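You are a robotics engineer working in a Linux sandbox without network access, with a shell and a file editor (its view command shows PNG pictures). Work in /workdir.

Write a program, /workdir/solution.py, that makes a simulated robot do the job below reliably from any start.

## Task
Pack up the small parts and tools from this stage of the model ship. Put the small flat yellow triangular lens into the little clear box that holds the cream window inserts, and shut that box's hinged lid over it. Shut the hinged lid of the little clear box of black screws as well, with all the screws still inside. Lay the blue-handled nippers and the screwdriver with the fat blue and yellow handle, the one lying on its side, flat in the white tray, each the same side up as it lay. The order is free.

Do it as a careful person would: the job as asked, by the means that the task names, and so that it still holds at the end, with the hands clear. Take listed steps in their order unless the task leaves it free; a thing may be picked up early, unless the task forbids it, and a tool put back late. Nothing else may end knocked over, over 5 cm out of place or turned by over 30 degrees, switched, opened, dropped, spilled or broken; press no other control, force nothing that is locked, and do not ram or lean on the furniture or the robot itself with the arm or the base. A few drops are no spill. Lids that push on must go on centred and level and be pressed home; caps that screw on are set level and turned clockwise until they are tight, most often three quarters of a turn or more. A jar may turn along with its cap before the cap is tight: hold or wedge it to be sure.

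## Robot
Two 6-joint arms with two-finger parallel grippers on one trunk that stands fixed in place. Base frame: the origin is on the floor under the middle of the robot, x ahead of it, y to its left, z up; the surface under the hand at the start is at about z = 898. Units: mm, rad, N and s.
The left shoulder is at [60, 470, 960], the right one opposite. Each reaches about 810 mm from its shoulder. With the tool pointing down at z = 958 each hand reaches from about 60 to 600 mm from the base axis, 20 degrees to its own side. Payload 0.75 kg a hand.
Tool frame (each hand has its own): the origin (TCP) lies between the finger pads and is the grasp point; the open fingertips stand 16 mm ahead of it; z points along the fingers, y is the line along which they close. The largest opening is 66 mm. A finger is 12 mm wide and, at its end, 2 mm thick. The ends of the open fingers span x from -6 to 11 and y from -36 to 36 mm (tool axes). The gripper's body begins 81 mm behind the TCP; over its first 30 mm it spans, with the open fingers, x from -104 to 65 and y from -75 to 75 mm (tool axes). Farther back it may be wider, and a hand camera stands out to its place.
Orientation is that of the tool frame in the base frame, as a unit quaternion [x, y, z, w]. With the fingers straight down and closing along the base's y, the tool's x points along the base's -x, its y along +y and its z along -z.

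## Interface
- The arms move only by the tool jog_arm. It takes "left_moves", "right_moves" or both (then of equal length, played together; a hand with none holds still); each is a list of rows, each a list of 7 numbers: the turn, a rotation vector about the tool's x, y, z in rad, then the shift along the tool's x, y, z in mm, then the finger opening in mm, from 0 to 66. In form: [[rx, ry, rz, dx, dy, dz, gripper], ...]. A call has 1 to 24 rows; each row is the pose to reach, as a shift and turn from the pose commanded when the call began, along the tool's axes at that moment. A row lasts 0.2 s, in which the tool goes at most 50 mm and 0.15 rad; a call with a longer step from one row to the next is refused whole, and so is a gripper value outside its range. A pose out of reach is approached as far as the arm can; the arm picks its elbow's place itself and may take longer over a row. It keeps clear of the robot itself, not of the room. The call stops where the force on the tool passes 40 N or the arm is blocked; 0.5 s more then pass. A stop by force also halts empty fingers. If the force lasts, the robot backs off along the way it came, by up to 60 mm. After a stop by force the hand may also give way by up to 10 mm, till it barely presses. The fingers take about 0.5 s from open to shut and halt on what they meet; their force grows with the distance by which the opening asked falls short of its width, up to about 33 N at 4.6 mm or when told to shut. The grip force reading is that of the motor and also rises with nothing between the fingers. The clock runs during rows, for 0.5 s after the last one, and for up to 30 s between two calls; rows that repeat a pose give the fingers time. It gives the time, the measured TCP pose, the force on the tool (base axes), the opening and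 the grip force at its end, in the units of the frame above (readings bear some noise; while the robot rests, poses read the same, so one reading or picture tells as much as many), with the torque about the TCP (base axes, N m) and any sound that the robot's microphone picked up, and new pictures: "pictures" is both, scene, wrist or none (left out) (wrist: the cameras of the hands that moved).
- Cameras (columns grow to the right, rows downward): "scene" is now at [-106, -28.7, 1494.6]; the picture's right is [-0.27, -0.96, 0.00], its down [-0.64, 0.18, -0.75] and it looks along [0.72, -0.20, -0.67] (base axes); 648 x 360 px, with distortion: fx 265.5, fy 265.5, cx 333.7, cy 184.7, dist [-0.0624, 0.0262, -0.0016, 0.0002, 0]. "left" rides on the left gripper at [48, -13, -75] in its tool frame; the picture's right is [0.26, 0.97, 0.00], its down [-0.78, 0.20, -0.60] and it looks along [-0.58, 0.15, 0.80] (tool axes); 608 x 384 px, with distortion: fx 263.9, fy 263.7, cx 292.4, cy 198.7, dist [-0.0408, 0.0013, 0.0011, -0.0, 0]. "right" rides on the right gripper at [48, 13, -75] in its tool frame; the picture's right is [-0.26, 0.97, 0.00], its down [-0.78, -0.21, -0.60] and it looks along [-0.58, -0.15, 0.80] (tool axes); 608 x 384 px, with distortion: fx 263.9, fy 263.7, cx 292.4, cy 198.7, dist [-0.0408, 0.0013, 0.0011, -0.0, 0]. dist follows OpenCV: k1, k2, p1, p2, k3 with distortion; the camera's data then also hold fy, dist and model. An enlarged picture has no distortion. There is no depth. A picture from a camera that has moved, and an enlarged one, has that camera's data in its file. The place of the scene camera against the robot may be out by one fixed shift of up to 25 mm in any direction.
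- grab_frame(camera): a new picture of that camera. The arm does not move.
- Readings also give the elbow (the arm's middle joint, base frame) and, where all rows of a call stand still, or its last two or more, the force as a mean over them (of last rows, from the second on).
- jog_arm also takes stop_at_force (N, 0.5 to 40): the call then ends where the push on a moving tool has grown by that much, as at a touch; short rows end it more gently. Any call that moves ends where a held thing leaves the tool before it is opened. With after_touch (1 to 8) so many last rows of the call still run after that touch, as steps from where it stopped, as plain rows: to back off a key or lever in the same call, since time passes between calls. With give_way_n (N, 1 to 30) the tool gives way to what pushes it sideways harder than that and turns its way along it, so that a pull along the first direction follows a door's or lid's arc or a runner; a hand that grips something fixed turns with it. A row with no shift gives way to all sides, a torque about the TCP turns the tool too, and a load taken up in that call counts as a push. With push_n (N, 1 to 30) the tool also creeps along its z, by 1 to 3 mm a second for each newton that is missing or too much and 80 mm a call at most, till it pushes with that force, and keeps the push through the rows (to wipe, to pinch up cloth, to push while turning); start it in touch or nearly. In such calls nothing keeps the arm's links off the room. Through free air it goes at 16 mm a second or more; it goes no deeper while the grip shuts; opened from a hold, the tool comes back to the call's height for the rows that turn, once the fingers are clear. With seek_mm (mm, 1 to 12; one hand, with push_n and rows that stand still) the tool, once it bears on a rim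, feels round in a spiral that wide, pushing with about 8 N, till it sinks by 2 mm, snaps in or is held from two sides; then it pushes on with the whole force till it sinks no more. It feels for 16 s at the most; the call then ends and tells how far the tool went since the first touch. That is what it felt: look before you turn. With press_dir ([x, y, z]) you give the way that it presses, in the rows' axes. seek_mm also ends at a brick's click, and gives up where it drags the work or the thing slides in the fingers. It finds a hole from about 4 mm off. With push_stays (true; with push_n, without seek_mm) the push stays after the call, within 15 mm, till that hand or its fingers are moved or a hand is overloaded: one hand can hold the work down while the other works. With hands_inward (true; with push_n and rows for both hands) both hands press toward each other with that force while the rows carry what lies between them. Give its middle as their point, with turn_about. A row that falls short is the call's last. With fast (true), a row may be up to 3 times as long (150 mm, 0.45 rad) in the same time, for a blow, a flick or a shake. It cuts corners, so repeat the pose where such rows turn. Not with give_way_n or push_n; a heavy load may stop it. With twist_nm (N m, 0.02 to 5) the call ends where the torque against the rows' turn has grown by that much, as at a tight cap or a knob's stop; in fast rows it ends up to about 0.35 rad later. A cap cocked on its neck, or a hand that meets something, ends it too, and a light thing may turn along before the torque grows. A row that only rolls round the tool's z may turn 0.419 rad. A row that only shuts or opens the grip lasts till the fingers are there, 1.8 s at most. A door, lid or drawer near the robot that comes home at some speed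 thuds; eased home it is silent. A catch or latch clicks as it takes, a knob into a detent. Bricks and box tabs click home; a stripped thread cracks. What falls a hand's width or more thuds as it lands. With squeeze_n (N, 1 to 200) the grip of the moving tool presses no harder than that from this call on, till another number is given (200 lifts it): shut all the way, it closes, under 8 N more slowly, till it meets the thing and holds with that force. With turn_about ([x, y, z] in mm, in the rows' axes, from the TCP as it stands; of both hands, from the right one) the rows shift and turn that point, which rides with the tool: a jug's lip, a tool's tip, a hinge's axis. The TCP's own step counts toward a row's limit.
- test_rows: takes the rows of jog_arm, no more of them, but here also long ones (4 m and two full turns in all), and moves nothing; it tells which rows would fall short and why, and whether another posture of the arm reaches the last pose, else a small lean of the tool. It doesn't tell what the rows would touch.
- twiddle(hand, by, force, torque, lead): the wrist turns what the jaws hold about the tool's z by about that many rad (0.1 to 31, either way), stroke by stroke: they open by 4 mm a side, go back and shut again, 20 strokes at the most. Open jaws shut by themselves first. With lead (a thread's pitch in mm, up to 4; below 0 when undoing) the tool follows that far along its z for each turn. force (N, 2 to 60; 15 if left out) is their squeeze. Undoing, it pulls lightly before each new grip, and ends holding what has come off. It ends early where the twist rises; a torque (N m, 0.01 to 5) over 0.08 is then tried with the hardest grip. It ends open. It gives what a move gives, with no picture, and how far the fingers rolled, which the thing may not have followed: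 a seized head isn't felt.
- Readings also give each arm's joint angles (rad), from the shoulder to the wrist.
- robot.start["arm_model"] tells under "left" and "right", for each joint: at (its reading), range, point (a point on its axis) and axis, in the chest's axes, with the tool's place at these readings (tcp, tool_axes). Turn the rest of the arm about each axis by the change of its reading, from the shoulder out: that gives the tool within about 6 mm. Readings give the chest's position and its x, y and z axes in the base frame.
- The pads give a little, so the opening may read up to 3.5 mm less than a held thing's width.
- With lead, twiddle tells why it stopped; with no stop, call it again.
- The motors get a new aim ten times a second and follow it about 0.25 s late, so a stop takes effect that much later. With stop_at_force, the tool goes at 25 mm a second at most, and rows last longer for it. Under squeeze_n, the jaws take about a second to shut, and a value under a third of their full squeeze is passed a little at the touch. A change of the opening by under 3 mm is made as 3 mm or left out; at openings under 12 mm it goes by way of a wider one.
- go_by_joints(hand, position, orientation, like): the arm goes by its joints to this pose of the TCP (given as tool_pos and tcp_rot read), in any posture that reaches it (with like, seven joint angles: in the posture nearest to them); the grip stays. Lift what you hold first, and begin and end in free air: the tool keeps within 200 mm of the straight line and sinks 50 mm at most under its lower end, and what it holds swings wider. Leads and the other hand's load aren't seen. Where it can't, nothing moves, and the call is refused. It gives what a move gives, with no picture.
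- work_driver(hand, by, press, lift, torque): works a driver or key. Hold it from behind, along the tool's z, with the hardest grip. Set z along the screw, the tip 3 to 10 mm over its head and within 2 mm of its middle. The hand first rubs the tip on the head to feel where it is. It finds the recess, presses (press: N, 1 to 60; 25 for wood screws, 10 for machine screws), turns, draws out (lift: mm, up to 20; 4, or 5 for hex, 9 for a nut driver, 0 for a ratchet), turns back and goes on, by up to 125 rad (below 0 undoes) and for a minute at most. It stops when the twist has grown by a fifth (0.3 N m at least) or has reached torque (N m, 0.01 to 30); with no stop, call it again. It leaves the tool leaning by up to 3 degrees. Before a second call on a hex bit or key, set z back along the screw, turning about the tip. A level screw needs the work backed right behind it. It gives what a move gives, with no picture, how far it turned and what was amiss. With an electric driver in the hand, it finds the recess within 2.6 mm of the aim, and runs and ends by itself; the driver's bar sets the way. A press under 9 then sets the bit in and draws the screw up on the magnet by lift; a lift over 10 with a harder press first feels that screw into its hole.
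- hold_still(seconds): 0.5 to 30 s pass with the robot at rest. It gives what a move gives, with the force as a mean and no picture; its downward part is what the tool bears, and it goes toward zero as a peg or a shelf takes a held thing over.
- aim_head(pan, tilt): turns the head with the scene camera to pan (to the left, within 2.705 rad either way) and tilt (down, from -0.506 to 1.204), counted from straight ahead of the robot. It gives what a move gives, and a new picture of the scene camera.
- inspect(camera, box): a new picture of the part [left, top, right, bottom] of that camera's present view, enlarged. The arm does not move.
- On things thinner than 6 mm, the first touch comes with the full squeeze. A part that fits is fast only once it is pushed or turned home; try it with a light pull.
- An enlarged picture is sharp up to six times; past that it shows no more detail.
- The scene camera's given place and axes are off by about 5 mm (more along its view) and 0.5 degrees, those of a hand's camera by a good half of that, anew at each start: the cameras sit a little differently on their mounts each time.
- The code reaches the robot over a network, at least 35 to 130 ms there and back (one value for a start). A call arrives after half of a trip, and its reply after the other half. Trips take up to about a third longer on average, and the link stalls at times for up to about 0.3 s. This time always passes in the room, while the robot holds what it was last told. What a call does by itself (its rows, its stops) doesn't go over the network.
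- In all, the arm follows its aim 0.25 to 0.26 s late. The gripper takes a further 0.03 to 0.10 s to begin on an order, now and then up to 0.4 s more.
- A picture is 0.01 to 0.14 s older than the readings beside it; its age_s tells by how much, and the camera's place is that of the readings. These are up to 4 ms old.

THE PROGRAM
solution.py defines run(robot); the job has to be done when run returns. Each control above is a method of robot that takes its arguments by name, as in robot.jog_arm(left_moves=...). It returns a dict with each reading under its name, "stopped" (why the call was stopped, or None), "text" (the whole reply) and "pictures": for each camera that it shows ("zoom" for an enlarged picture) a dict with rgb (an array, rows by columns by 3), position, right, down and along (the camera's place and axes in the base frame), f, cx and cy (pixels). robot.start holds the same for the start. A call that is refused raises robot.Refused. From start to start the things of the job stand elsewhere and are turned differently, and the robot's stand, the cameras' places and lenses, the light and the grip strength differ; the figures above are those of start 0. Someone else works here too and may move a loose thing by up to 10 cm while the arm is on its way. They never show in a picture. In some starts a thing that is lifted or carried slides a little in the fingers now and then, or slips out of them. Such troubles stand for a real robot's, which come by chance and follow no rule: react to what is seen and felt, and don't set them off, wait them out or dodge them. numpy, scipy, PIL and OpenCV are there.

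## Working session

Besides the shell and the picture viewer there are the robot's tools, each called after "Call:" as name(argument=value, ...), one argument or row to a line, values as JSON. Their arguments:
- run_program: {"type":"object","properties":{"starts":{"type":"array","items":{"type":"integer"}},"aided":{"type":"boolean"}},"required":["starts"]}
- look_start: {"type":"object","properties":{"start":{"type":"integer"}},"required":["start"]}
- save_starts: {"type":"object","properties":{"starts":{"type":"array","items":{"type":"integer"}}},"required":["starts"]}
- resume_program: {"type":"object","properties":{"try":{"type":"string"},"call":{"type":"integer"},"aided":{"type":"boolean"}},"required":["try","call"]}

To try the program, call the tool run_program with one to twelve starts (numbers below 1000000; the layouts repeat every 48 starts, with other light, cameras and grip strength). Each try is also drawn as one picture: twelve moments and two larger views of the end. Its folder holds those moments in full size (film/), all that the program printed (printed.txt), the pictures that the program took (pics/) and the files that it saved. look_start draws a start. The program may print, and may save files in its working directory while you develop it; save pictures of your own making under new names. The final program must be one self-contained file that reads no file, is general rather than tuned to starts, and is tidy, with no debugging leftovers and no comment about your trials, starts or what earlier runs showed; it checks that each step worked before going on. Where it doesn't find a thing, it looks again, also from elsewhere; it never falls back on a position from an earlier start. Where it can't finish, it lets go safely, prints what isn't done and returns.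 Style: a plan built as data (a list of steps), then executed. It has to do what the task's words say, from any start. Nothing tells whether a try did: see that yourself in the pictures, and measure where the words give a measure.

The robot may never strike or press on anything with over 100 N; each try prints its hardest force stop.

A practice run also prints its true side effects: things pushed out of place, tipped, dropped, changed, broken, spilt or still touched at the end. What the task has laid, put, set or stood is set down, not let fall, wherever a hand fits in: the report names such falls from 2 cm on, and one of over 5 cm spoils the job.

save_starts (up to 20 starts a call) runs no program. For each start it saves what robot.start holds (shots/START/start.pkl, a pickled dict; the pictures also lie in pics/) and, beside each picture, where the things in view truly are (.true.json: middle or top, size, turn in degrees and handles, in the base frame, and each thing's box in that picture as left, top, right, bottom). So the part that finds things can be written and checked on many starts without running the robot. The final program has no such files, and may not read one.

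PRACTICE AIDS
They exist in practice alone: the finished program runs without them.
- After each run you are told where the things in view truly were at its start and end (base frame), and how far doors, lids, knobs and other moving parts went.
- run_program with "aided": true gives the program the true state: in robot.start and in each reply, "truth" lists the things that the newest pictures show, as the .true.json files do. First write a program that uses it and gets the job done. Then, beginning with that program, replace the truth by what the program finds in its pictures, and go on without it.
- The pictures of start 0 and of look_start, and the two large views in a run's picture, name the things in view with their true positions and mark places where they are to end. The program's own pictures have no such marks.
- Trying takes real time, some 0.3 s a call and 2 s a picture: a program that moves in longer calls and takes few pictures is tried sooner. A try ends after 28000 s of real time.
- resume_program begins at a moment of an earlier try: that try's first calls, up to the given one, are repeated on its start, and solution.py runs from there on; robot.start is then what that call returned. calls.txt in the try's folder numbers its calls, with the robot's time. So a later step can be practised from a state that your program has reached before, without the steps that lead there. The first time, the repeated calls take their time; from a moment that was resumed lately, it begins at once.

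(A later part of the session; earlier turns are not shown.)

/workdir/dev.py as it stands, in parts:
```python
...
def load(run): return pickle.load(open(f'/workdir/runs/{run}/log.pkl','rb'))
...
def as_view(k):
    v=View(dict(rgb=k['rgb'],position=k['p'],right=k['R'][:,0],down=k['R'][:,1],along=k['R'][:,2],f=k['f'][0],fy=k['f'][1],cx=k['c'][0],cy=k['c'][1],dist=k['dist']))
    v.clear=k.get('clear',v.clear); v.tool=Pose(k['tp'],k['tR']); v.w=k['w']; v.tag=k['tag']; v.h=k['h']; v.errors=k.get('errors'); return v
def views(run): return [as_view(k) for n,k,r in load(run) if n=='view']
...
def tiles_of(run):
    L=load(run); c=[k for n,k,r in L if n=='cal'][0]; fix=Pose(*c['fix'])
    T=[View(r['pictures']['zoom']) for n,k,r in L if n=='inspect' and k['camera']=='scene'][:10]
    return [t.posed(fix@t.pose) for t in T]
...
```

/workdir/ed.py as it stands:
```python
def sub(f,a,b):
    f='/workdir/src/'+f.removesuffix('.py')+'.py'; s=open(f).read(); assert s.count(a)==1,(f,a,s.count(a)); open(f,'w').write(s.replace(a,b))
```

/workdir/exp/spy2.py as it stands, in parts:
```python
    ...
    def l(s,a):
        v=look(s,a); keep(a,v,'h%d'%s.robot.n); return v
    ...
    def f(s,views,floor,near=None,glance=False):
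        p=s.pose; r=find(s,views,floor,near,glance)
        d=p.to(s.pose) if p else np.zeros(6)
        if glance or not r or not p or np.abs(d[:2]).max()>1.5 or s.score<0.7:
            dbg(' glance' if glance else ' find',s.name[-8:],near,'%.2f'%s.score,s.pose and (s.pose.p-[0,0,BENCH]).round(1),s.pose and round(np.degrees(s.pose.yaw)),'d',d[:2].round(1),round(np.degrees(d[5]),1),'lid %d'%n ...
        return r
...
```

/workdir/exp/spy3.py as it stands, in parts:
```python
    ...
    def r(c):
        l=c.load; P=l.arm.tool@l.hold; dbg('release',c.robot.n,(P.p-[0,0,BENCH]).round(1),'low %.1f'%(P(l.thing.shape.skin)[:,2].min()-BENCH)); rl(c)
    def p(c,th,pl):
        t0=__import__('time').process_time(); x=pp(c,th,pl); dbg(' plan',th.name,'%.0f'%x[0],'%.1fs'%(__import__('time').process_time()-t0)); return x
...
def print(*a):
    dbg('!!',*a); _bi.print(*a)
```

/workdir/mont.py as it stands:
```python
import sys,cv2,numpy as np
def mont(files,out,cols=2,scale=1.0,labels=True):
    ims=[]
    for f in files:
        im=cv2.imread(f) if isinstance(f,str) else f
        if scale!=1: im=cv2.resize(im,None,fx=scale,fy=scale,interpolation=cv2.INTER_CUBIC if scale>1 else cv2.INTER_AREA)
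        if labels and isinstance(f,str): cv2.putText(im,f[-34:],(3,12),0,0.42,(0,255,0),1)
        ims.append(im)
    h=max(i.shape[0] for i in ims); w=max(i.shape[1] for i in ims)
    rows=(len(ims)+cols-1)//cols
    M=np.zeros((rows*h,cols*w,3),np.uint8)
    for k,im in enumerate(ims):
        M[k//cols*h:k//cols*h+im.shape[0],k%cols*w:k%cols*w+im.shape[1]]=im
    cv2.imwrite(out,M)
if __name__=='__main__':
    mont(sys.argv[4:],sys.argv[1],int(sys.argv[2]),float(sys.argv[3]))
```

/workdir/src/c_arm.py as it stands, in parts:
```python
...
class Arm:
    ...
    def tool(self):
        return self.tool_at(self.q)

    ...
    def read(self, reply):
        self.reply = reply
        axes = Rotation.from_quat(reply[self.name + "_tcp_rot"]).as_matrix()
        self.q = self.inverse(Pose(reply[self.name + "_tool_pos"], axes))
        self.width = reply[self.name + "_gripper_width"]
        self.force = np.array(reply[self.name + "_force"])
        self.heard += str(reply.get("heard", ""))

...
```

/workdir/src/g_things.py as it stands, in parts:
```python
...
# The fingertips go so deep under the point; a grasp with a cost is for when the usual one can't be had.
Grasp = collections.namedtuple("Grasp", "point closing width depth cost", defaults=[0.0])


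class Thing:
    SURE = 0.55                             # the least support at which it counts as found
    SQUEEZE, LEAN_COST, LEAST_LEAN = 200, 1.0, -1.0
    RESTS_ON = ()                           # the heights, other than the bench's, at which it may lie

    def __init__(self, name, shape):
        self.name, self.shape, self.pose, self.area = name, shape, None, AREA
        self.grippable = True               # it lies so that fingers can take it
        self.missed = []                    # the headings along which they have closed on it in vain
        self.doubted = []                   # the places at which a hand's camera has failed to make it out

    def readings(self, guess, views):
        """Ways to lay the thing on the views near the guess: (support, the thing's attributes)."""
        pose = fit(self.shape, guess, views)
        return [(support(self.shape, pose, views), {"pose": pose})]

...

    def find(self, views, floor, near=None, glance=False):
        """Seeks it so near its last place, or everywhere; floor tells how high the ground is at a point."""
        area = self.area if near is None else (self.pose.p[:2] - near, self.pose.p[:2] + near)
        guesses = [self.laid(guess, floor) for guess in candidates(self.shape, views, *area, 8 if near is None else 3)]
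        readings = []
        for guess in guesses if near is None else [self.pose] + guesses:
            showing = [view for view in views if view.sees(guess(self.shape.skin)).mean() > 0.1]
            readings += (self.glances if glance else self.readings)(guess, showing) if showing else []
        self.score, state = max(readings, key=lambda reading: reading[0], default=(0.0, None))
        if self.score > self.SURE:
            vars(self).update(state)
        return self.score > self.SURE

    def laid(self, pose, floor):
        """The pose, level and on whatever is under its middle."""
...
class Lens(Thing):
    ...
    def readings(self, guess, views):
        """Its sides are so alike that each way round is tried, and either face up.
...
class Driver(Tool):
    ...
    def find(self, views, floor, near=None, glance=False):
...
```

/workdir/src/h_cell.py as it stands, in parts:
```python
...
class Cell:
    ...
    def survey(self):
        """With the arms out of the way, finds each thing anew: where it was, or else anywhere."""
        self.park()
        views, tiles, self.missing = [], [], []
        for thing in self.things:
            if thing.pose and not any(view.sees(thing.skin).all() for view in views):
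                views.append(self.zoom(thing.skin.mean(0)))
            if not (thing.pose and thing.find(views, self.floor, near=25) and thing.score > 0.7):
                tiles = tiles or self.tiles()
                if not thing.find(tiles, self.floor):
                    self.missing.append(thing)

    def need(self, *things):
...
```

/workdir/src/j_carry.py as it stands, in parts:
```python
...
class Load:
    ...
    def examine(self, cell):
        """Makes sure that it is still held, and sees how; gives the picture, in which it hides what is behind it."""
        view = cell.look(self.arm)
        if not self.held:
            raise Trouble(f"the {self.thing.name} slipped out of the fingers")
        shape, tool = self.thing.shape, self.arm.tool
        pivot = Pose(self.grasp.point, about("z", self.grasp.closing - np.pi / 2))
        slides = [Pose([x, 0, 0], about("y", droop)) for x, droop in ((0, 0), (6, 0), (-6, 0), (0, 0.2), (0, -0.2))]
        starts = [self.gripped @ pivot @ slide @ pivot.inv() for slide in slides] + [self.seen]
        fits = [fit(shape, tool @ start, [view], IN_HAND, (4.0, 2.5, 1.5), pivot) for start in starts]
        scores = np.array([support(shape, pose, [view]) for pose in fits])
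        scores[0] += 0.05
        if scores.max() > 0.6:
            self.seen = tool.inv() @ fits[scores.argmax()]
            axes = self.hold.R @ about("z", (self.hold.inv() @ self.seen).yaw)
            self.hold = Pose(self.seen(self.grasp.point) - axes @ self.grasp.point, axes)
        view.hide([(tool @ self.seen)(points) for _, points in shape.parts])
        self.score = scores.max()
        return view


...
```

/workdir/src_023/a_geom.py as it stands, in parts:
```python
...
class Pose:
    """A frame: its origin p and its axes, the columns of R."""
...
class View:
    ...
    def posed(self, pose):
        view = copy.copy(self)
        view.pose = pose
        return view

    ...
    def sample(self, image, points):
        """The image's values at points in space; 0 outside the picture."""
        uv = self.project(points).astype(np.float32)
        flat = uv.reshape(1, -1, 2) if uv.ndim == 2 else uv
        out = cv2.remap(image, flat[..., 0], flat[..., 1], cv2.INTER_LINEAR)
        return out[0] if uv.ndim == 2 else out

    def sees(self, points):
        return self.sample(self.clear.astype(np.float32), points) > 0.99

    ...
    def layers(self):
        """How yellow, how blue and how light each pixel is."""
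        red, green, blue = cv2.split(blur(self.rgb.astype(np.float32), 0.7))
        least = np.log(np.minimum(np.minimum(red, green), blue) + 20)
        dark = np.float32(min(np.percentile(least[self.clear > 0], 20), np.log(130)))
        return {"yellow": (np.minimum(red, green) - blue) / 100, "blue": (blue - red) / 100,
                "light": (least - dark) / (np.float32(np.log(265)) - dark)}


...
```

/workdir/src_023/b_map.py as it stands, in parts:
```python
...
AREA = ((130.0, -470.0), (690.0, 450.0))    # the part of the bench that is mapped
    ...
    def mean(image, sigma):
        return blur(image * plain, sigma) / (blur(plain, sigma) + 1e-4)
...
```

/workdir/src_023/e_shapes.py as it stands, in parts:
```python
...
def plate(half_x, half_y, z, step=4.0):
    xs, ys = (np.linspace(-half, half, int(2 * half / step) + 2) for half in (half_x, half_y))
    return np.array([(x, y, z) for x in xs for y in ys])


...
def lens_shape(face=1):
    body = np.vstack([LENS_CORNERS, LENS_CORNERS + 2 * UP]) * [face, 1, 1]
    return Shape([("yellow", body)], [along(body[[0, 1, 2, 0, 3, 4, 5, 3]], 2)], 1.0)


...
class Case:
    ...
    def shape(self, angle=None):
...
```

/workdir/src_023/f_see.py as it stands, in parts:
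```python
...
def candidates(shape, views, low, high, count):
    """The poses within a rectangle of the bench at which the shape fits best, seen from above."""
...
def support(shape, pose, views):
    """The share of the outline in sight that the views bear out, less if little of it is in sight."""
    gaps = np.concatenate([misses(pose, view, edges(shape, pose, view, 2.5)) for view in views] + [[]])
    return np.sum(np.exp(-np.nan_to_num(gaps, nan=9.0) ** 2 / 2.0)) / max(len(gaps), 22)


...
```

```bash
cd /workdir; cat src/k_plan.py; cat build.sh; cat t37.py
```

```text
# ---------------------------------------------------------------- the plan

Step = collections.namedtuple("Step", "name things do done ready attempts", defaults=[lambda: True, 8])


def plan(cell):
    lens, nippers, driver, tray = cell.lens, cell.nippers, cell.driver, cell.tray
    screws, inserts = cell.screw_box, cell.window_box
    return [
        Step("shut the box of screws", (screws,),
             do=lambda: shut_lid(cell, screws), done=lambda: is_shut(screws), attempts=4),
        Step("put the lens in the box of inserts", (lens, inserts),
             do=lambda: put_lens(cell), done=lambda: in_box(cell), attempts=14),
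        Step("shut the box of inserts", (inserts,),
             do=lambda: shut_lid(cell, inserts), done=lambda: is_shut(inserts), ready=lambda: in_box(cell), attempts=4),
        Step("lay the nippers in the tray", (nippers, tray),
             do=lambda: put_nippers(cell), done=lambda: in_tray(cell, nippers)),
        Step("keep the screwdriver the same side up", (driver,),
             do=lambda: roll_driver(cell), done=lambda: driver.right_side_up, attempts=12),
        Step("lay the screwdriver in the tray", (driver, tray, nippers),
             do=lambda: put_driver(cell), done=lambda: driver_in_tray(cell), ready=lambda: in_tray(cell, nippers)),
    ]


def attempt(cell, name, action, times=1):
    """Runs the action, up to so many times; where it goes wrong, says so and frees the hand."""
    for _ in range(times):
        try:
            action()
            return True
        except (Trouble, cell.robot.Refused) as trouble:
            print(f"{name}: {trouble}")
            with contextlib.suppress(Trouble, cell.robot.Refused):
                let_go(cell)
    return False


def carry_out(cell, steps):
    """Does the first step that is due and looks at the bench again, till none is left."""
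    attempts = collections.Counter()
    while due := [step for step in steps if not step.done() and step.ready() and attempts[step] < step.attempts]:
        step = due[0]
        attempts[step] += 1
        if attempt(cell, step.name, lambda: cell.need(*step.things)):
            if step.done():
                continue
            attempt(cell, step.name, step.do)
        attempt(cell, "look at the bench", cell.survey, times=3)


def run(robot):
    cell = Cell(robot)
    steps = plan(cell)
    if attempt(cell, "get to know the bench", cell.calibrate, times=3):
        carry_out(cell, steps)
    attempt(cell, "take the hands away", cell.park, times=3)
    for step in steps:
        if not step.done():
            print("not done:", step.name)
cd /workdir; cat src/*.py exp/setup.py exp/spy2.py exp/spy3.py exp/devwrap.py > solution.py; python3 -c "import solution" && rm -f out.txt
# chosen views of a run, with tip marks: t37.py RUN tag tag ... (or a-b for the hand views in a range)
from dev import *
ims=[]
for arg in sys.argv[1:]:
    if 'start' in arg: V=views(arg); continue
    if '-' in arg: a,b=map(int,arg.split('-')); W=[v for v in V if v.tag[0]=='h' and a<=int(v.tag[1:])<=b]
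    else: W=[v for v in V if v.tag==arg]
    for v in W:
        im=bgr(v,0.8)
        if v.tag[0]=='h':
            for s in (1,-1): draw(im,v,v.tool(finger_sections(v.w,s)[0]),(0,0,255))
        im=cv2.resize(im,(608,int(608*im.shape[0]/im.shape[1])))
        im=cv2.copyMakeBorder(im,0,384-im.shape[0],0,0,0) if im.shape[0]<384 else im[:384]
        cv2.putText(im,v.tag,(5,20),0,0.7,(0,255,255),2); ims.append(im)
while len(ims)%3: ims.append(ims[0]*0)
cv2.imwrite('v/a.png',np.vstack([np.hstack(ims[i:i+3]) for i in range(0,len(ims),3)]))
```

```bash
cd /workdir; cat dev.py; cat exp/spy2.py exp/spy3.py exp/devwrap.py; python3 -c "
from dev import *
V=views('026_start57')
print([v.tag for v in V][:70])
"
```

```text
import glob,pickle,sys,time,json,os
for f in sorted(glob.glob('/workdir/src/*.py')): exec(compile(open(f).read(),f,'exec'))
from mont import mont
np.set_printoptions(precision=2,suppress=True,linewidth=190)
def load(run): return pickle.load(open(f'/workdir/runs/{run}/log.pkl','rb'))
def tool_of(r,h): return Pose(r[h+'_tool_pos'],Rotation.from_quat(r[h+'_tcp_rot']).as_matrix())
def as_view(k):
    v=View(dict(rgb=k['rgb'],position=k['p'],right=k['R'][:,0],down=k['R'][:,1],along=k['R'][:,2],f=k['f'][0],fy=k['f'][1],cx=k['c'][0],cy=k['c'][1],dist=k['dist']))
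    v.clear=k.get('clear',v.clear); v.tool=Pose(k['tp'],k['tR']); v.w=k['w']; v.tag=k['tag']; v.h=k['h']; v.errors=k.get('errors'); return v
def views(run): return [as_view(k) for n,k,r in load(run) if n=='view']
def bgr(v,gamma=1.0): return np.ascontiguousarray((255*(v.rgb[...,::-1]/255.)**gamma).astype(np.uint8))
def draw(im,v,pts,col=(0,255,0),closed=True,sc=1):
    uv=(v.project(pts)+.5)*sc-.5
    cv2.polylines(im,[np.round(uv*16).astype(np.int32)],closed,col,1,cv2.LINE_AA,4)
def dots(im,v,pts,col=(0,0,255),sc=1,r=1.5):
    for u in (v.project(pts).reshape(-1,2)+.5)*sc-.5: cv2.circle(im,tuple(np.round(u*16).astype(int)),int(r*16),col,-1,cv2.LINE_AA,4)
def tiles_of(run):
    L=load(run); c=[k for n,k,r in L if n=='cal'][0]; fix=Pose(*c['fix'])
    T=[View(r['pictures']['zoom']) for n,k,r in L if n=='inspect' and k['camera']=='scene'][:10]
    return [t.posed(fix@t.pose) for t in T]
def ortho(v,P,half,z,step=0.2,gamma=0.8,tick=10):
    xs=np.arange(-half[0],half[0],step); ys=np.arange(half[1],-half[1],-step)
    X,Y=np.meshgrid(xs,ys); im=v.sample(bgr(v,gamma),P(np.stack([X,Y,np.full_like(X,z)],-1)))
    for x in range(-int(half[0]//tick)*tick,int(half[0]),tick):
        for y in range(-int(half[1]//tick)*tick,int(half[1]),tick):
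            cv2.drawMarker(im,(int(round((x+half[0])/step)),int(round((half[1]-y)/step))),(0,0,255) if x==0 or y==0 else (0,255,0),cv2.MARKER_CROSS,5)
    return im
def best_tile(T,p): return min(T,key=lambda t:np.abs((t.project(p)-t.size/2)/t.size).max())
def _wrap():
    look,zoom,survey,cal,find,go=Cell.look,Cell.zoom,Cell.survey,Cell.calibrate,Thing.find,Arm.go
    def l(s,a):
        v=look(s,a); keep(a,v,'h%d'%s.robot.n); return v
    def z(s,p):
        v=zoom(s,p)
        if hasattr(s,'bench'): keep(s.arms[0],v,'z%d'%s.robot.n)
        return v
    def su(s):
        survey(s); dbg('== survey',s.robot.n,'missing',[t.name for t in s.missing])
        if abs(s.driver.rolled)>0.12: dbg(' ROLLED %.0f'%np.degrees(s.driver.rolled))
    def c(s):
        cal(s); keepcal(s); dbg('strip',s.strip-s.tray.pose.p[0])
    def f(s,views,floor,near=None,glance=False):
        p=s.pose; r=find(s,views,floor,near,glance)
        d=p.to(s.pose) if p else np.zeros(6)
        if glance or not r or not p or np.abs(d[:2]).max()>1.5 or s.score<0.7:
            dbg(' glance' if glance else ' find',s.name[-8:],near,'%.2f'%s.score,s.pose and (s.pose.p-[0,0,BENCH]).round(1),s.pose and round(np.degrees(s.pose.yaw)),'d',d[:2].round(1),round(np.degrees(d[5]),1),'lid %d'%np.degrees(s.angle) if getattr(s,'angle',None) is not None else '','TILT %.0f'%np.degrees(np.arccos(s.pose.R[2,2])) if s.pose and not s.level else '','' if s.grippable else 'BLOB')
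        return r
    Cell.look,Cell.zoom,Cell.survey,Cell.calibrate,Thing.find=l,z,su,c,f
_wrap()
def _wrap3():
    global take,release,plan_pick,plan_push
    ex,tk,rl,pp,sd,pu=Load.examine,take,release,plan_pick,Arm.set_down,plan_push
    def e(s,c):
        b=s.gripped; v=ex(s,c); d=b.inv()@s.seen; g=s.grasp.point
        _LOG.append(('held',dict(tag='h%d'%c.robot.n,name=s.thing.name,p=(s.arm.tool@s.seen).p,R=(s.arm.tool@s.seen).R),{}))
        dbg(' held',c.robot.n,'%.2f'%s.score,'w',s.arm.width,'d',(s.seen(g)-b(g)).round(1),np.degrees(rotvec(s.seen.R@b.R.T)).round(1),'droop %.0f'%np.degrees(np.linalg.norm(s.hold.to(s.seen)[3:])))
        return v
    def t(c,th,pk):
        dbg('take',c.robot.n,th.name,pk.arm.name,'lean %.0f'%np.degrees(pk.lean),'roll %.0f flip %.0f'%(np.degrees(pk.roll),pk.flip),pk.grasp.point.round(0)); tk(c,th,pk)
    def r(c):
        l=c.load; P=l.arm.tool@l.hold; dbg('release',c.robot.n,(P.p-[0,0,BENCH]).round(1),'low %.1f'%(P(l.thing.shape.skin)[:,2].min()-BENCH)); rl(c)
    def p(c,th,pl):
        t0=__import__('time').process_time(); x=pp(c,th,pl); dbg(' plan',th.name,'%.0f'%x[0],'%.1fs'%(__import__('time').process_time()-t0)); return x
    def s_(s,pose,*a,**k):
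        g=sd(s,pose,*a,**k); dbg(' touch',pose.to(s.tool)[:3].round(1)); return g
    def u(c,b):
        x=pu(c,b); dbg('push',c.robot.n,b.name,x[0].name,'lean %.0f'%np.degrees(np.arccos(min(1,-x[1][2,2])))); return x
    global shut_lid,shove
    sh=shove
    def shove(c,t): dbg('SHOVE',c.robot.n,t.name); sh(c,t)
    sl=shut_lid
    def shut_lid(c,b):
        n0=len(_LOG)
        try: sl(c,b)
        finally:
            J=[r for n,k,r in _LOG[n0:] if n=='jog_arm']; h=c.working.name if c.working else 'left'
            dbg(' lid',[(round(r[h+'_tool_pos'][2]),round(r[h+'_force'][2]),r.get('heard') or '') for r in J[-9:-1]])
    Load.examine,take,release,plan_pick,Arm.set_down,plan_push=e,t,r,p,s_,u
_wrap3()
def print(*a):
    dbg('!!',*a); _bi.print(*a)


# ---- development only
import pickle as _pk, builtins as _bi, traceback as _tb
_LOG=[]; _OUT=open('out.txt','w')
def dbg(*a):
    _bi.print(*a,file=_OUT); _OUT.flush()
class _Spy:
    def __init__(s,robot):
        for h in ('left','right'):
            if h not in robot.start['pictures']: robot.start['pictures'][h]=robot.grab_frame(camera=h)['pictures'][h]
        s._r=robot; s.start=robot.start; s.Refused=robot.Refused; s.n=0; _LOG.append(('start',{},dict(robot.start)))
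    def __getattr__(s,name):
        f=getattr(s._r,name)
        def g(**k):
            r=f(**k); s.n+=1; _LOG.append((name,k,r)); return r
        return g
_run=run
def run(robot):
    np.set_printoptions(precision=2,suppress=True,linewidth=190)
    try: _run(_Spy(robot))
    except Exception: dbg(_tb.format_exc()); print(_tb.format_exc()[-600:])
    finally: _pk.dump(_LOG,open('log.pkl','wb'))
['h74', 'h79', 'h82', 'h85', 'z96', 'z97', 'z98', 'h102', 'h105', 'h120', 'h123', 'h126', 'z135', 'z136', 'z137', 'z138', 'z139', 'z140', 'z141', 'z142', 'z143', 'z144', 'z145', 'z146', 'z147', 'h150', 'z157', 'z158', 'z159', 'z160', 'h163', 'z166', 'z167', 'z168', 'z169', 'h172', 'z178', 'z179', 'z180', 'z181', 'z182', 'z183', 'z184', 'z185', 'z186', 'z187', 'z188', 'z189', 'z190', 'z191', 'h194', 'z197', 'z198', 'z199', 'z200', 'h203', 'z209', 'z210', 'z211', 'z212', 'z213', 'z214', 'z215', 'z216', 'z217', 'z218', 'z219', 'z220', 'z221', 'z222']
```

```bash
cd /workdir; python3 t37.py 026_start57 h126 z135 z136 z141 z146 h150
```

```text
(no output)
```

View /workdir/v/a.png

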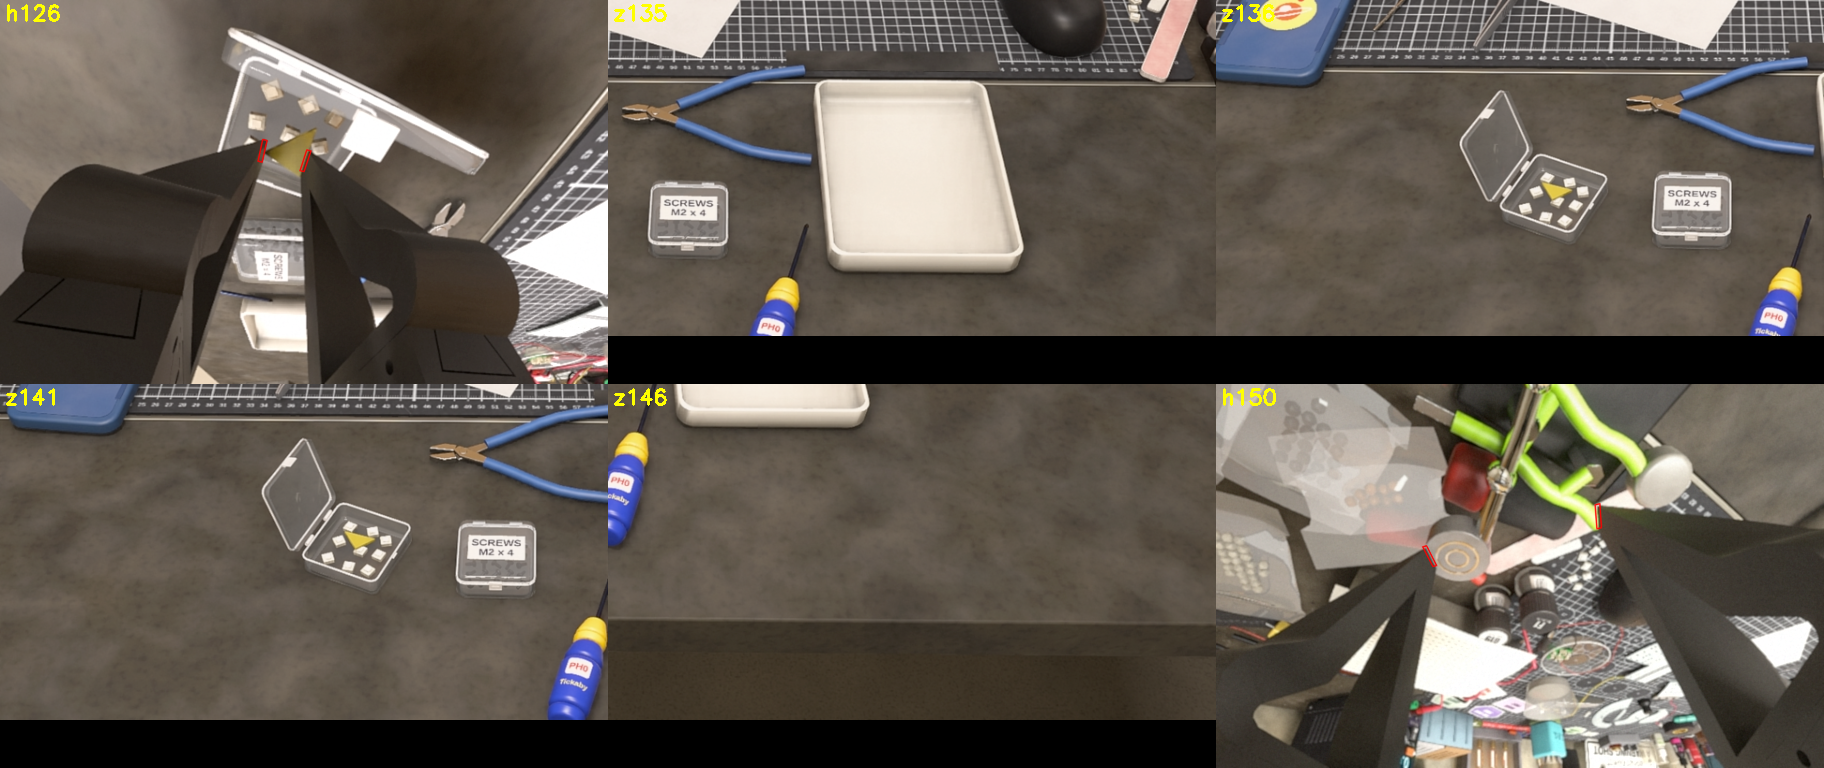

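```bash
cd /workdir; cat t39.py; cat ed.py; ls runs | wc -l; ls runs | sed 's/_start.*//' | uniq -c | tr '\n' ' '
```

```text
# false lens candidates in the scene tiles: bare support and the share of blue round them
from dev import *
res=[]
for run in sorted(glob.glob('runs/020_start*')+glob.glob('runs/018_start*')):
    T=tiles_of(run[5:]); sh=lens_shape(); l=[x for x in open(run+'/out.txt') if x.startswith(' find tray')][0]
    tx=float(l[l.index('[')+1:].split()[0]); r=[]
    for g in candidates(sh,T,AREA[0],(tx+140,AREA[1][1]),8):
        V=[v for v in T if v.sees(g(sh.skin)).mean()>0.1]
        s=max(support(lens_shape(f),fit(lens_shape(f),g@Pose(R=about('z',k*2*np.pi/3)),V),V) for f in(1,-1) for k in range(3))
        r.append((round(float(s),2),round(float(share(V,'blue',g(loop(18,18,12,1)))),2)))
    res.append(sorted(r)[::-1][1:2])
print(sorted(sum(res,[]))[::-1])
def sub(f,a,b):
    f='/workdir/src/'+f.removesuffix('.py')+'.py'; s=open(f).read(); assert s.count(a)==1,(f,a,s.count(a)); open(f,'w').write(s.replace(a,b))
103
      1 003       1 004       1 005       4 006       1 007       2 008       1 009       2 010       2 011       6 012      12 013       4 014       1 015       1 016       6 017      12 018       1 019      12 020       8 021       1 022       6 023       3 024       3 025      12 026 
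```

```bash
cd /workdir; cat > t40.py <<'E'
# hue of the true lens (scene + hand) and of other yellow candidates in the tiles
from dev import *
runs=sorted(glob.glob('runs/02[06]_start*')+glob.glob('runs/018_start*'))
for run in runs:
    T=tiles_of(run[5:]); L=Lens('l',lens_shape()); l=[x for x in open(run+'/out.txt') if x.startswith(' find tray')][0]
    tx=float(l[l.index('[')+1:].split()[0]); out=[]
    for g in candidates(L.shape,T,AREA[0],(tx+165,AREA[1][1]),8):
        V=[v for v in T if v.sees(g(L.shape.skin)).mean()>0.1]
        s=max(r[0] for r in L.readings(g,V))
        c=np.median(V[0].sample(V[0].rgb,g(plate(2,2,1,1))),0).astype(int)
        if s>0.45: out.append('%.2f %s %s'%(s,g.p[:2].astype(int),c))
    print(run[5:],' | '.join(out))
E
time python3 t40.py
```

```text
018_start17 0.95 [461  47] [254 241  84]
018_start18 0.48 [ 388 -123] [229 200  52] | 0.92 [430 128] [230 222  86]
018_start23 0.97 [277 198] [238 222  85] | 0.71 [ 598 -454] [158 221  41]
018_start24 0.47 [ 389 -129] [192 154  30] | 0.95 [335 -26] [198 178  61]
018_start26 0.46 [338 -71] [255 246 109] | 0.96 [395 254] [244 220  69] | 0.73 [ 597 -449] [163 225  31] | 0.56 [ 597 -470] [141 198  19]
018_start27 0.50 [ 389 -128] [255 230  60] | 0.98 [314  66] [255 251  92]
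018_start30 0.46 [ 388 -172] [254 249 106] | 0.97 [308  42] [246 230  78]
018_start31 0.49 [ 333 -180] [221 187  55] | 0.97 [319  46] [218 199  69]
018_start32 0.47 [ 383 -126] [254 218  68] | 0.96 [370 -25] [242 210  65]
018_start34 0.45 [342 -68] [252 241 117] | 0.98 [328  58] [245 225  82] | 0.75 [ 601 -445] [164 226  36] | 0.56 [ 601 -470] [152 214  23]
018_start35 0.98 [246  37] [0 0 0]
018_start76 0.96 [397 252] [224 225  83] | 0.77 [ 592 -453] [187 253  79] | 0.49 [ 594 -470] [180 250  64] | 0.47 [595 318] [229 252 157]
020_start51 0.47 [ 388 -128] [250 208  46] | 0.87 [480 -12] [208 185  55]
020_start52 0.45 [336 -72] [255 254 113] | 0.97 [353  53] [255 238  78] | 0.71 [ 595 -449] [205 252  54] | 0.55 [ 595 -470] [183 236  25]
020_start55 0.47 [ 391 -175] [234 203  54] | 0.96 [476 -58] [191 175  53]
020_start58 0.48 [ 387 -124] [254 239  88] | 0.97 [363  34] [251 221  68]
020_start59 0.98 [305 158] [249 225  74]
020_start65 0.47 [ 344 -176] [248 211  74] | 0.96 [463  50] [241 211  75]
020_start68 0.46 [385 -23] [248 228  90] | 0.96 [515 172] [222 196  57] | 0.71 [ 644 -399] [160 218  34] | 0.57 [ 640 -445] [160 217  40] | 0.63 [ 639 -470] [146 163  53]
020_start70 0.50 [ 394 -124] [225 189  43] | 0.96 [499  11] [196 177  52]
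020_start73 0.48 [ 446 -175] [227 199  64] | 0.98 [557 101] [227 218  91]
020_start77 0.46 [ 341 -177] [248 222  78] | 0.98 [250 110] [241 223  81]
020_start78 0.47 [ 398 -173] [254 234  71] | 0.97 [316  41] [255 238  81]
020_start80 0.47 [ 388 -120] [249 204  35] | 0.95 [374 -19] [240 216  69]
026_start49 0.46 [ 332 -173] [254 228  62] | 0.96 [379  67] [249 231  74]
026_start50 0.97 [316  85] [245 232  81] | 0.71 [ 592 -454] [193 255  70]
026_start53 0.97 [322 220] [245 213  70] | 0.70 [ 599 -455] [194 240  61]
026_start54 0.45 [331 -70] [254 245 112] | 0.96 [430 186] [244 218  67] | 0.79 [ 591 -449] [186 244  51] | 0.46 [591 322] [255 255 124] | 0.64 [ 591 -470] [165 226  21]
026_start56 0.49 [ 389 -122] [249 203  47] | 0.97 [407  71] [254 231  85]
026_start57 0.98 [295  57] [240 215  75] | 0.71 [ 592 -452] [196 239  70]
026_start60 0.46 [ 333 -123] [247 209  60] | 0.97 [375 177] [239 214  71]
026_start61 0.99 [267  85] [0 0 0] | 0.73 [ 596 -451] [165 228  43] | 0.55 [ 597 -470] [158 222  27]
026_start62 0.46 [ 341 -178] [216 188  56] | 0.98 [266  70] [213 202  80]
026_start63 0.47 [340 -73] [242 240 113] | 0.96 [233 152] [239 230  95] | 0.72 [ 599 -452] [162 227  39]
026_start64 0.98 [266 112] [255 239  97] | 0.74 [ 603 -457] [208 255  77]
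026_start66 0.49 [ 394 -124] [247 204  43] | 0.94 [432 129] [255 243  92]
real	0m55.059s
user	0m49.253s
sys	0m2.731s
```

```bash
cd /workdir; cat > t41.py <<'E'
# hue of the lens in the hand cameras
from dev import *
runs=sorted(glob.glob('runs/02[06]_start*')+glob.glob('runs/01[38]_start*'))
o=[]
for run in runs:
    L=load(run[5:]); H={k['tag']:k for n,k,r in L if n=='held' and 'lens' in k['name']}
    for n,k,r in L:
        if n=='view' and k['tag'] in H:
            v=as_view(k); h=H[k['tag']]; c=np.median(v.sample(v.rgb,Pose(h['p'],h['R'])(plate(2,2,1,1))),0).astype(int); o.append(c); break
o=np.array(o); print(sorted((o[:,1]-o[:,0]).tolist())); print(o[np.argsort(o[:,1]-o[:,0])][-6:]); print(sorted((o[:,:2].min(1)-o[:,2]).tolist()))
E
time python3 t41.py
```

```text
[-30, -28, -27, -27, -25, -25, -24, -24, -24, -23, -23, -22, -22, -21, -20, -20, -20, -20, -20, -19, -19, -19, -19, -18, -18, -18, -18, -18, -18, -18, -18, -17, -17, -16, -16, -16, -15, -15, -14, -14, -14, -14, -13, -12, -12, -12, -12, -7]
[[ 72  59  15]
 [ 65  53  15]
 [ 66  54  12]
 [161 149  85]
 [ 66  54  12]
 [ 62  55  13]]
[36, 38, 38, 42, 42, 42, 44, 44, 44, 46, 46, 46, 48, 49, 49, 50, 52, 53, 53, 55, 56, 57, 57, 58, 59, 59, 60, 61, 63, 63, 64, 64, 65, 67, 69, 69, 71, 77, 77, 87, 89, 90, 97, 101, 114, 128, 130, 135]
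real	0m4.866s
user	0m1.106s
sys	0m1.437s
```

```bash
cd /workdir; cp -r src src_026; python3 - <<'E'
from ed import sub
sub('a_geom','''        return {"yellow": (np.minimum(red, green) - blue) / 100, "blue": (blue - red) / 100,
                "light"''','''        lime = 3 * np.maximum(green - red - 8, 0)
        return {"yellow": (np.minimum(red, green) - blue - lime) / 100, "blue": (blue - red) / 100,
                "light"''')
sub('g_things','''    def find(self, views, floor, near=None, glance=False):
        """Seeks it so near its last place, or everywhere; floor tells how high the ground is at a point."""''','''    def find(self, views, floor, near=None, glance=False, least=SURE):
        """Seeks it so near its last place, or everywhere; floor tells how high the ground is at a point.
        Gives the support with which it was found, or 0."""''')
sub('g_things','''        self.score, state = max(readings, key=lambda reading: reading[0], default=(0.0, None))
        if self.score > self.SURE:
            vars(self).update(state)
        return self.score > self.SURE
''','''        score, state = max(readings, key=lambda reading: reading[0], default=(0.0, None))
        if score <= least:
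            return 0.0
        vars(self).update(state)
        return score
''')
sub('g_things','''    SURE = 0.55                             # the least support at which it counts as found
''','')
sub('g_things','''Grasp = collections.namedtuple("Grasp", "point closing width depth cost", defaults=[0.0])
''','''Grasp = collections.namedtuple("Grasp", "point closing width depth cost", defaults=[0.0])
SURE = 0.55                                 # the least support at which a thing counts as found
''')
sub('g_things','''    def find(self, views, floor, near=None, glance=False):
        first, found = self.pose is None, super().find(views, floor, near, glance)
''','''    def find(self, views, *how, **options):
        first, found = self.pose is None, super().find(views, *how, **options)
''')
sub('h_cell','''        """With the arms out of the way, finds each thing anew: where it was, or else anywhere."""''','''        """With the arms out of the way, finds each thing anew: where it was, or wherever it fits clearly better."""''')
sub('h_cell','''            if not (thing.pose and thing.find(views, self.floor, near=25) and thing.score > 0.7):
                tiles = tiles or self.tiles()
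                if not thing.find(tiles, self.floor):
                    self.missing.append(thing)
''','''            there = thing.find(views, self.floor, near=25) if thing.pose else 0.0
            if there < 0.7:
                tiles = tiles or self.tiles()
                if not (thing.find(tiles, self.floor, least=max(there + 0.1, SURE)) or there):
                    self.missing.append(thing)
''')
sub('j_carry','''        self.score = scores.max()
''','')
s=open('exp/spy2.py').read()
s=s.replace("def f(s,views,floor,near=None,glance=False):\n        p=s.pose; r=find(s,views,floor,near,glance)","def f(s,views,floor,near=None,glance=False,**k):\n        p=s.pose; r=s.score=find(s,views,floor,near,glance,**k)")
open('exp/spy2.py','w').write(s)
s=open('exp/spy3.py').read()
s=s.replace("'%.2f'%s.score","'%.2f'%support(s.thing.shape,s.arm.tool@s.seen,[_V[0]])").replace("b=s.gripped; v=ex(s,c);","b=s.gripped; lk=c.look; _V=[]\n        def l(a):\n            v=lk(a); _V.append(v.posed(v.pose)); return v\n        c.look=l\n        try: v=ex(s,c)\n        finally: del c.look\n       ")
open('exp/spy3.py','w').write(s)
E
sed -n 1,14p exp/spy3.py; sh build.sh; time python3 t40.py | awk -F'|' 'NF>1' | cut -c1-150 | head -40
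```

```text
def _wrap3():
    global take,release,plan_pick,plan_push
    ex,tk,rl,pp,sd,pu=Load.examine,take,release,plan_pick,Arm.set_down,plan_push
    def e(s,c):
        b=s.gripped; lk=c.look; _V=[]
        def l(a):
            v=lk(a); _V.append(v.posed(v.pose)); return v
        c.look=l
        try: v=ex(s,c)
        finally: del c.look
        d=b.inv()@s.seen; g=s.grasp.point
        _LOG.append(('held',dict(tag='h%d'%c.robot.n,name=s.thing.name,p=(s.arm.tool@s.seen).p,R=(s.arm.tool@s.seen).R),{}))
        dbg(' held',c.robot.n,'%.2f'%support(s.thing.shape,s.arm.tool@s.seen,[_V[0]]),'w',s.arm.width,'d',(s.seen(g)-b(g)).round(1),np.degrees(rotvec(s.seen.R@b.R.T)).round(1),'droop %.0f'%np.degrees(np.linalg.norm(s.hold.to(s.seen)[3:])))
        return v
018_start18 0.48 [ 388 -123] [229 200  52] | 0.92 [430 128] [230 222  86]
018_start24 0.47 [ 389 -129] [192 154  30] | 0.95 [335 -26] [198 178  61]
018_start26 0.46 [338 -71] [255 246 109] | 0.96 [395 254] [244 220  69]
018_start27 0.50 [ 389 -128] [255 230  60] | 0.98 [314  66] [255 251  92]
018_start30 0.46 [ 388 -172] [254 249 106] | 0.97 [308  42] [246 230  78]
018_start31 0.49 [ 333 -180] [221 187  55] | 0.97 [319  46] [218 199  69]
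018_start32 0.47 [ 383 -126] [254 218  68] | 0.96 [370 -25] [242 210  65]
018_start34 0.46 [342 -68] [252 241 117] | 0.98 [328  58] [245 225  82]
020_start51 0.47 [ 388 -128] [250 208  46] | 0.87 [480 -12] [208 185  55]
020_start52 0.45 [336 -72] [255 254 113] | 0.97 [353  53] [255 238  78] | 0.60 [ 595 -442] [166 209  70]
020_start55 0.48 [ 391 -175] [234 203  54] | 0.96 [476 -58] [191 175  53]
020_start58 0.48 [ 387 -124] [254 239  88] | 0.97 [363  34] [251 221  68]
020_start65 0.47 [ 344 -176] [248 211  74] | 0.96 [463  50] [241 211  75]
020_start68 0.45 [385 -23] [248 228  90] | 0.96 [515 172] [222 196  57]
020_start70 0.50 [ 394 -124] [225 189  43] | 0.96 [499  11] [196 177  52]
020_start73 0.48 [ 446 -175] [227 199  64] | 0.98 [557 101] [227 218  91]
020_start77 0.46 [ 341 -177] [248 222  78] | 0.98 [250 110] [241 223  81]
020_start78 0.47 [ 398 -173] [254 234  71] | 0.97 [316  41] [255 238  81]
020_start80 0.47 [ 388 -120] [249 204  35] | 0.95 [374 -19] [240 216  69]
026_start49 0.46 [ 332 -173] [254 228  62] | 0.96 [379  67] [249 231  74]
026_start54 0.45 [331 -70] [254 245 112] | 0.96 [430 186] [244 218  67] | 0.46 [591 322] [255 255 124]
026_start56 0.49 [ 389 -122] [249 203  47] | 0.97 [407  71] [254 231  85]
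026_start60 0.46 [ 333 -123] [247 209  60] | 0.97 [375 177] [239 214  71]
026_start62 0.46 [ 341 -178] [216 188  56] | 0.98 [266  70] [213 202  80]
026_start63 0.47 [340 -73] [242 240 113] | 0.96 [233 152] [239 230  95]
026_start66 0.49 [ 394 -124] [247 204  43] | 0.94 [432 129] [255 243  92]
real	0m42.367s
user	0m41.852s
sys	0m1.176s
```

```bash
cd /workdir; python3 - <<'E'
from ed import sub
sub('g_things','''        A lone yellow patch that fits none of them is the lens on its edge, or leaning."""''','''        A lone yellow patch that fits none of them, not far from where it was, is the lens on its edge or leaning."""''')
sub('g_things','''        readings = [(0.6 * alone * (0.05 < patch < 0.5), {"pose": guess, "grippable": False})]''','''        likely = self.pose is not None and np.linalg.norm(guess.p - self.pose.p) < 280 and 0.05 < patch < 0.5
        readings = [(0.6 * alone * likely, {"pose": guess, "grippable": False})]''')
E
sh build.sh
```

```text
(no output)
```

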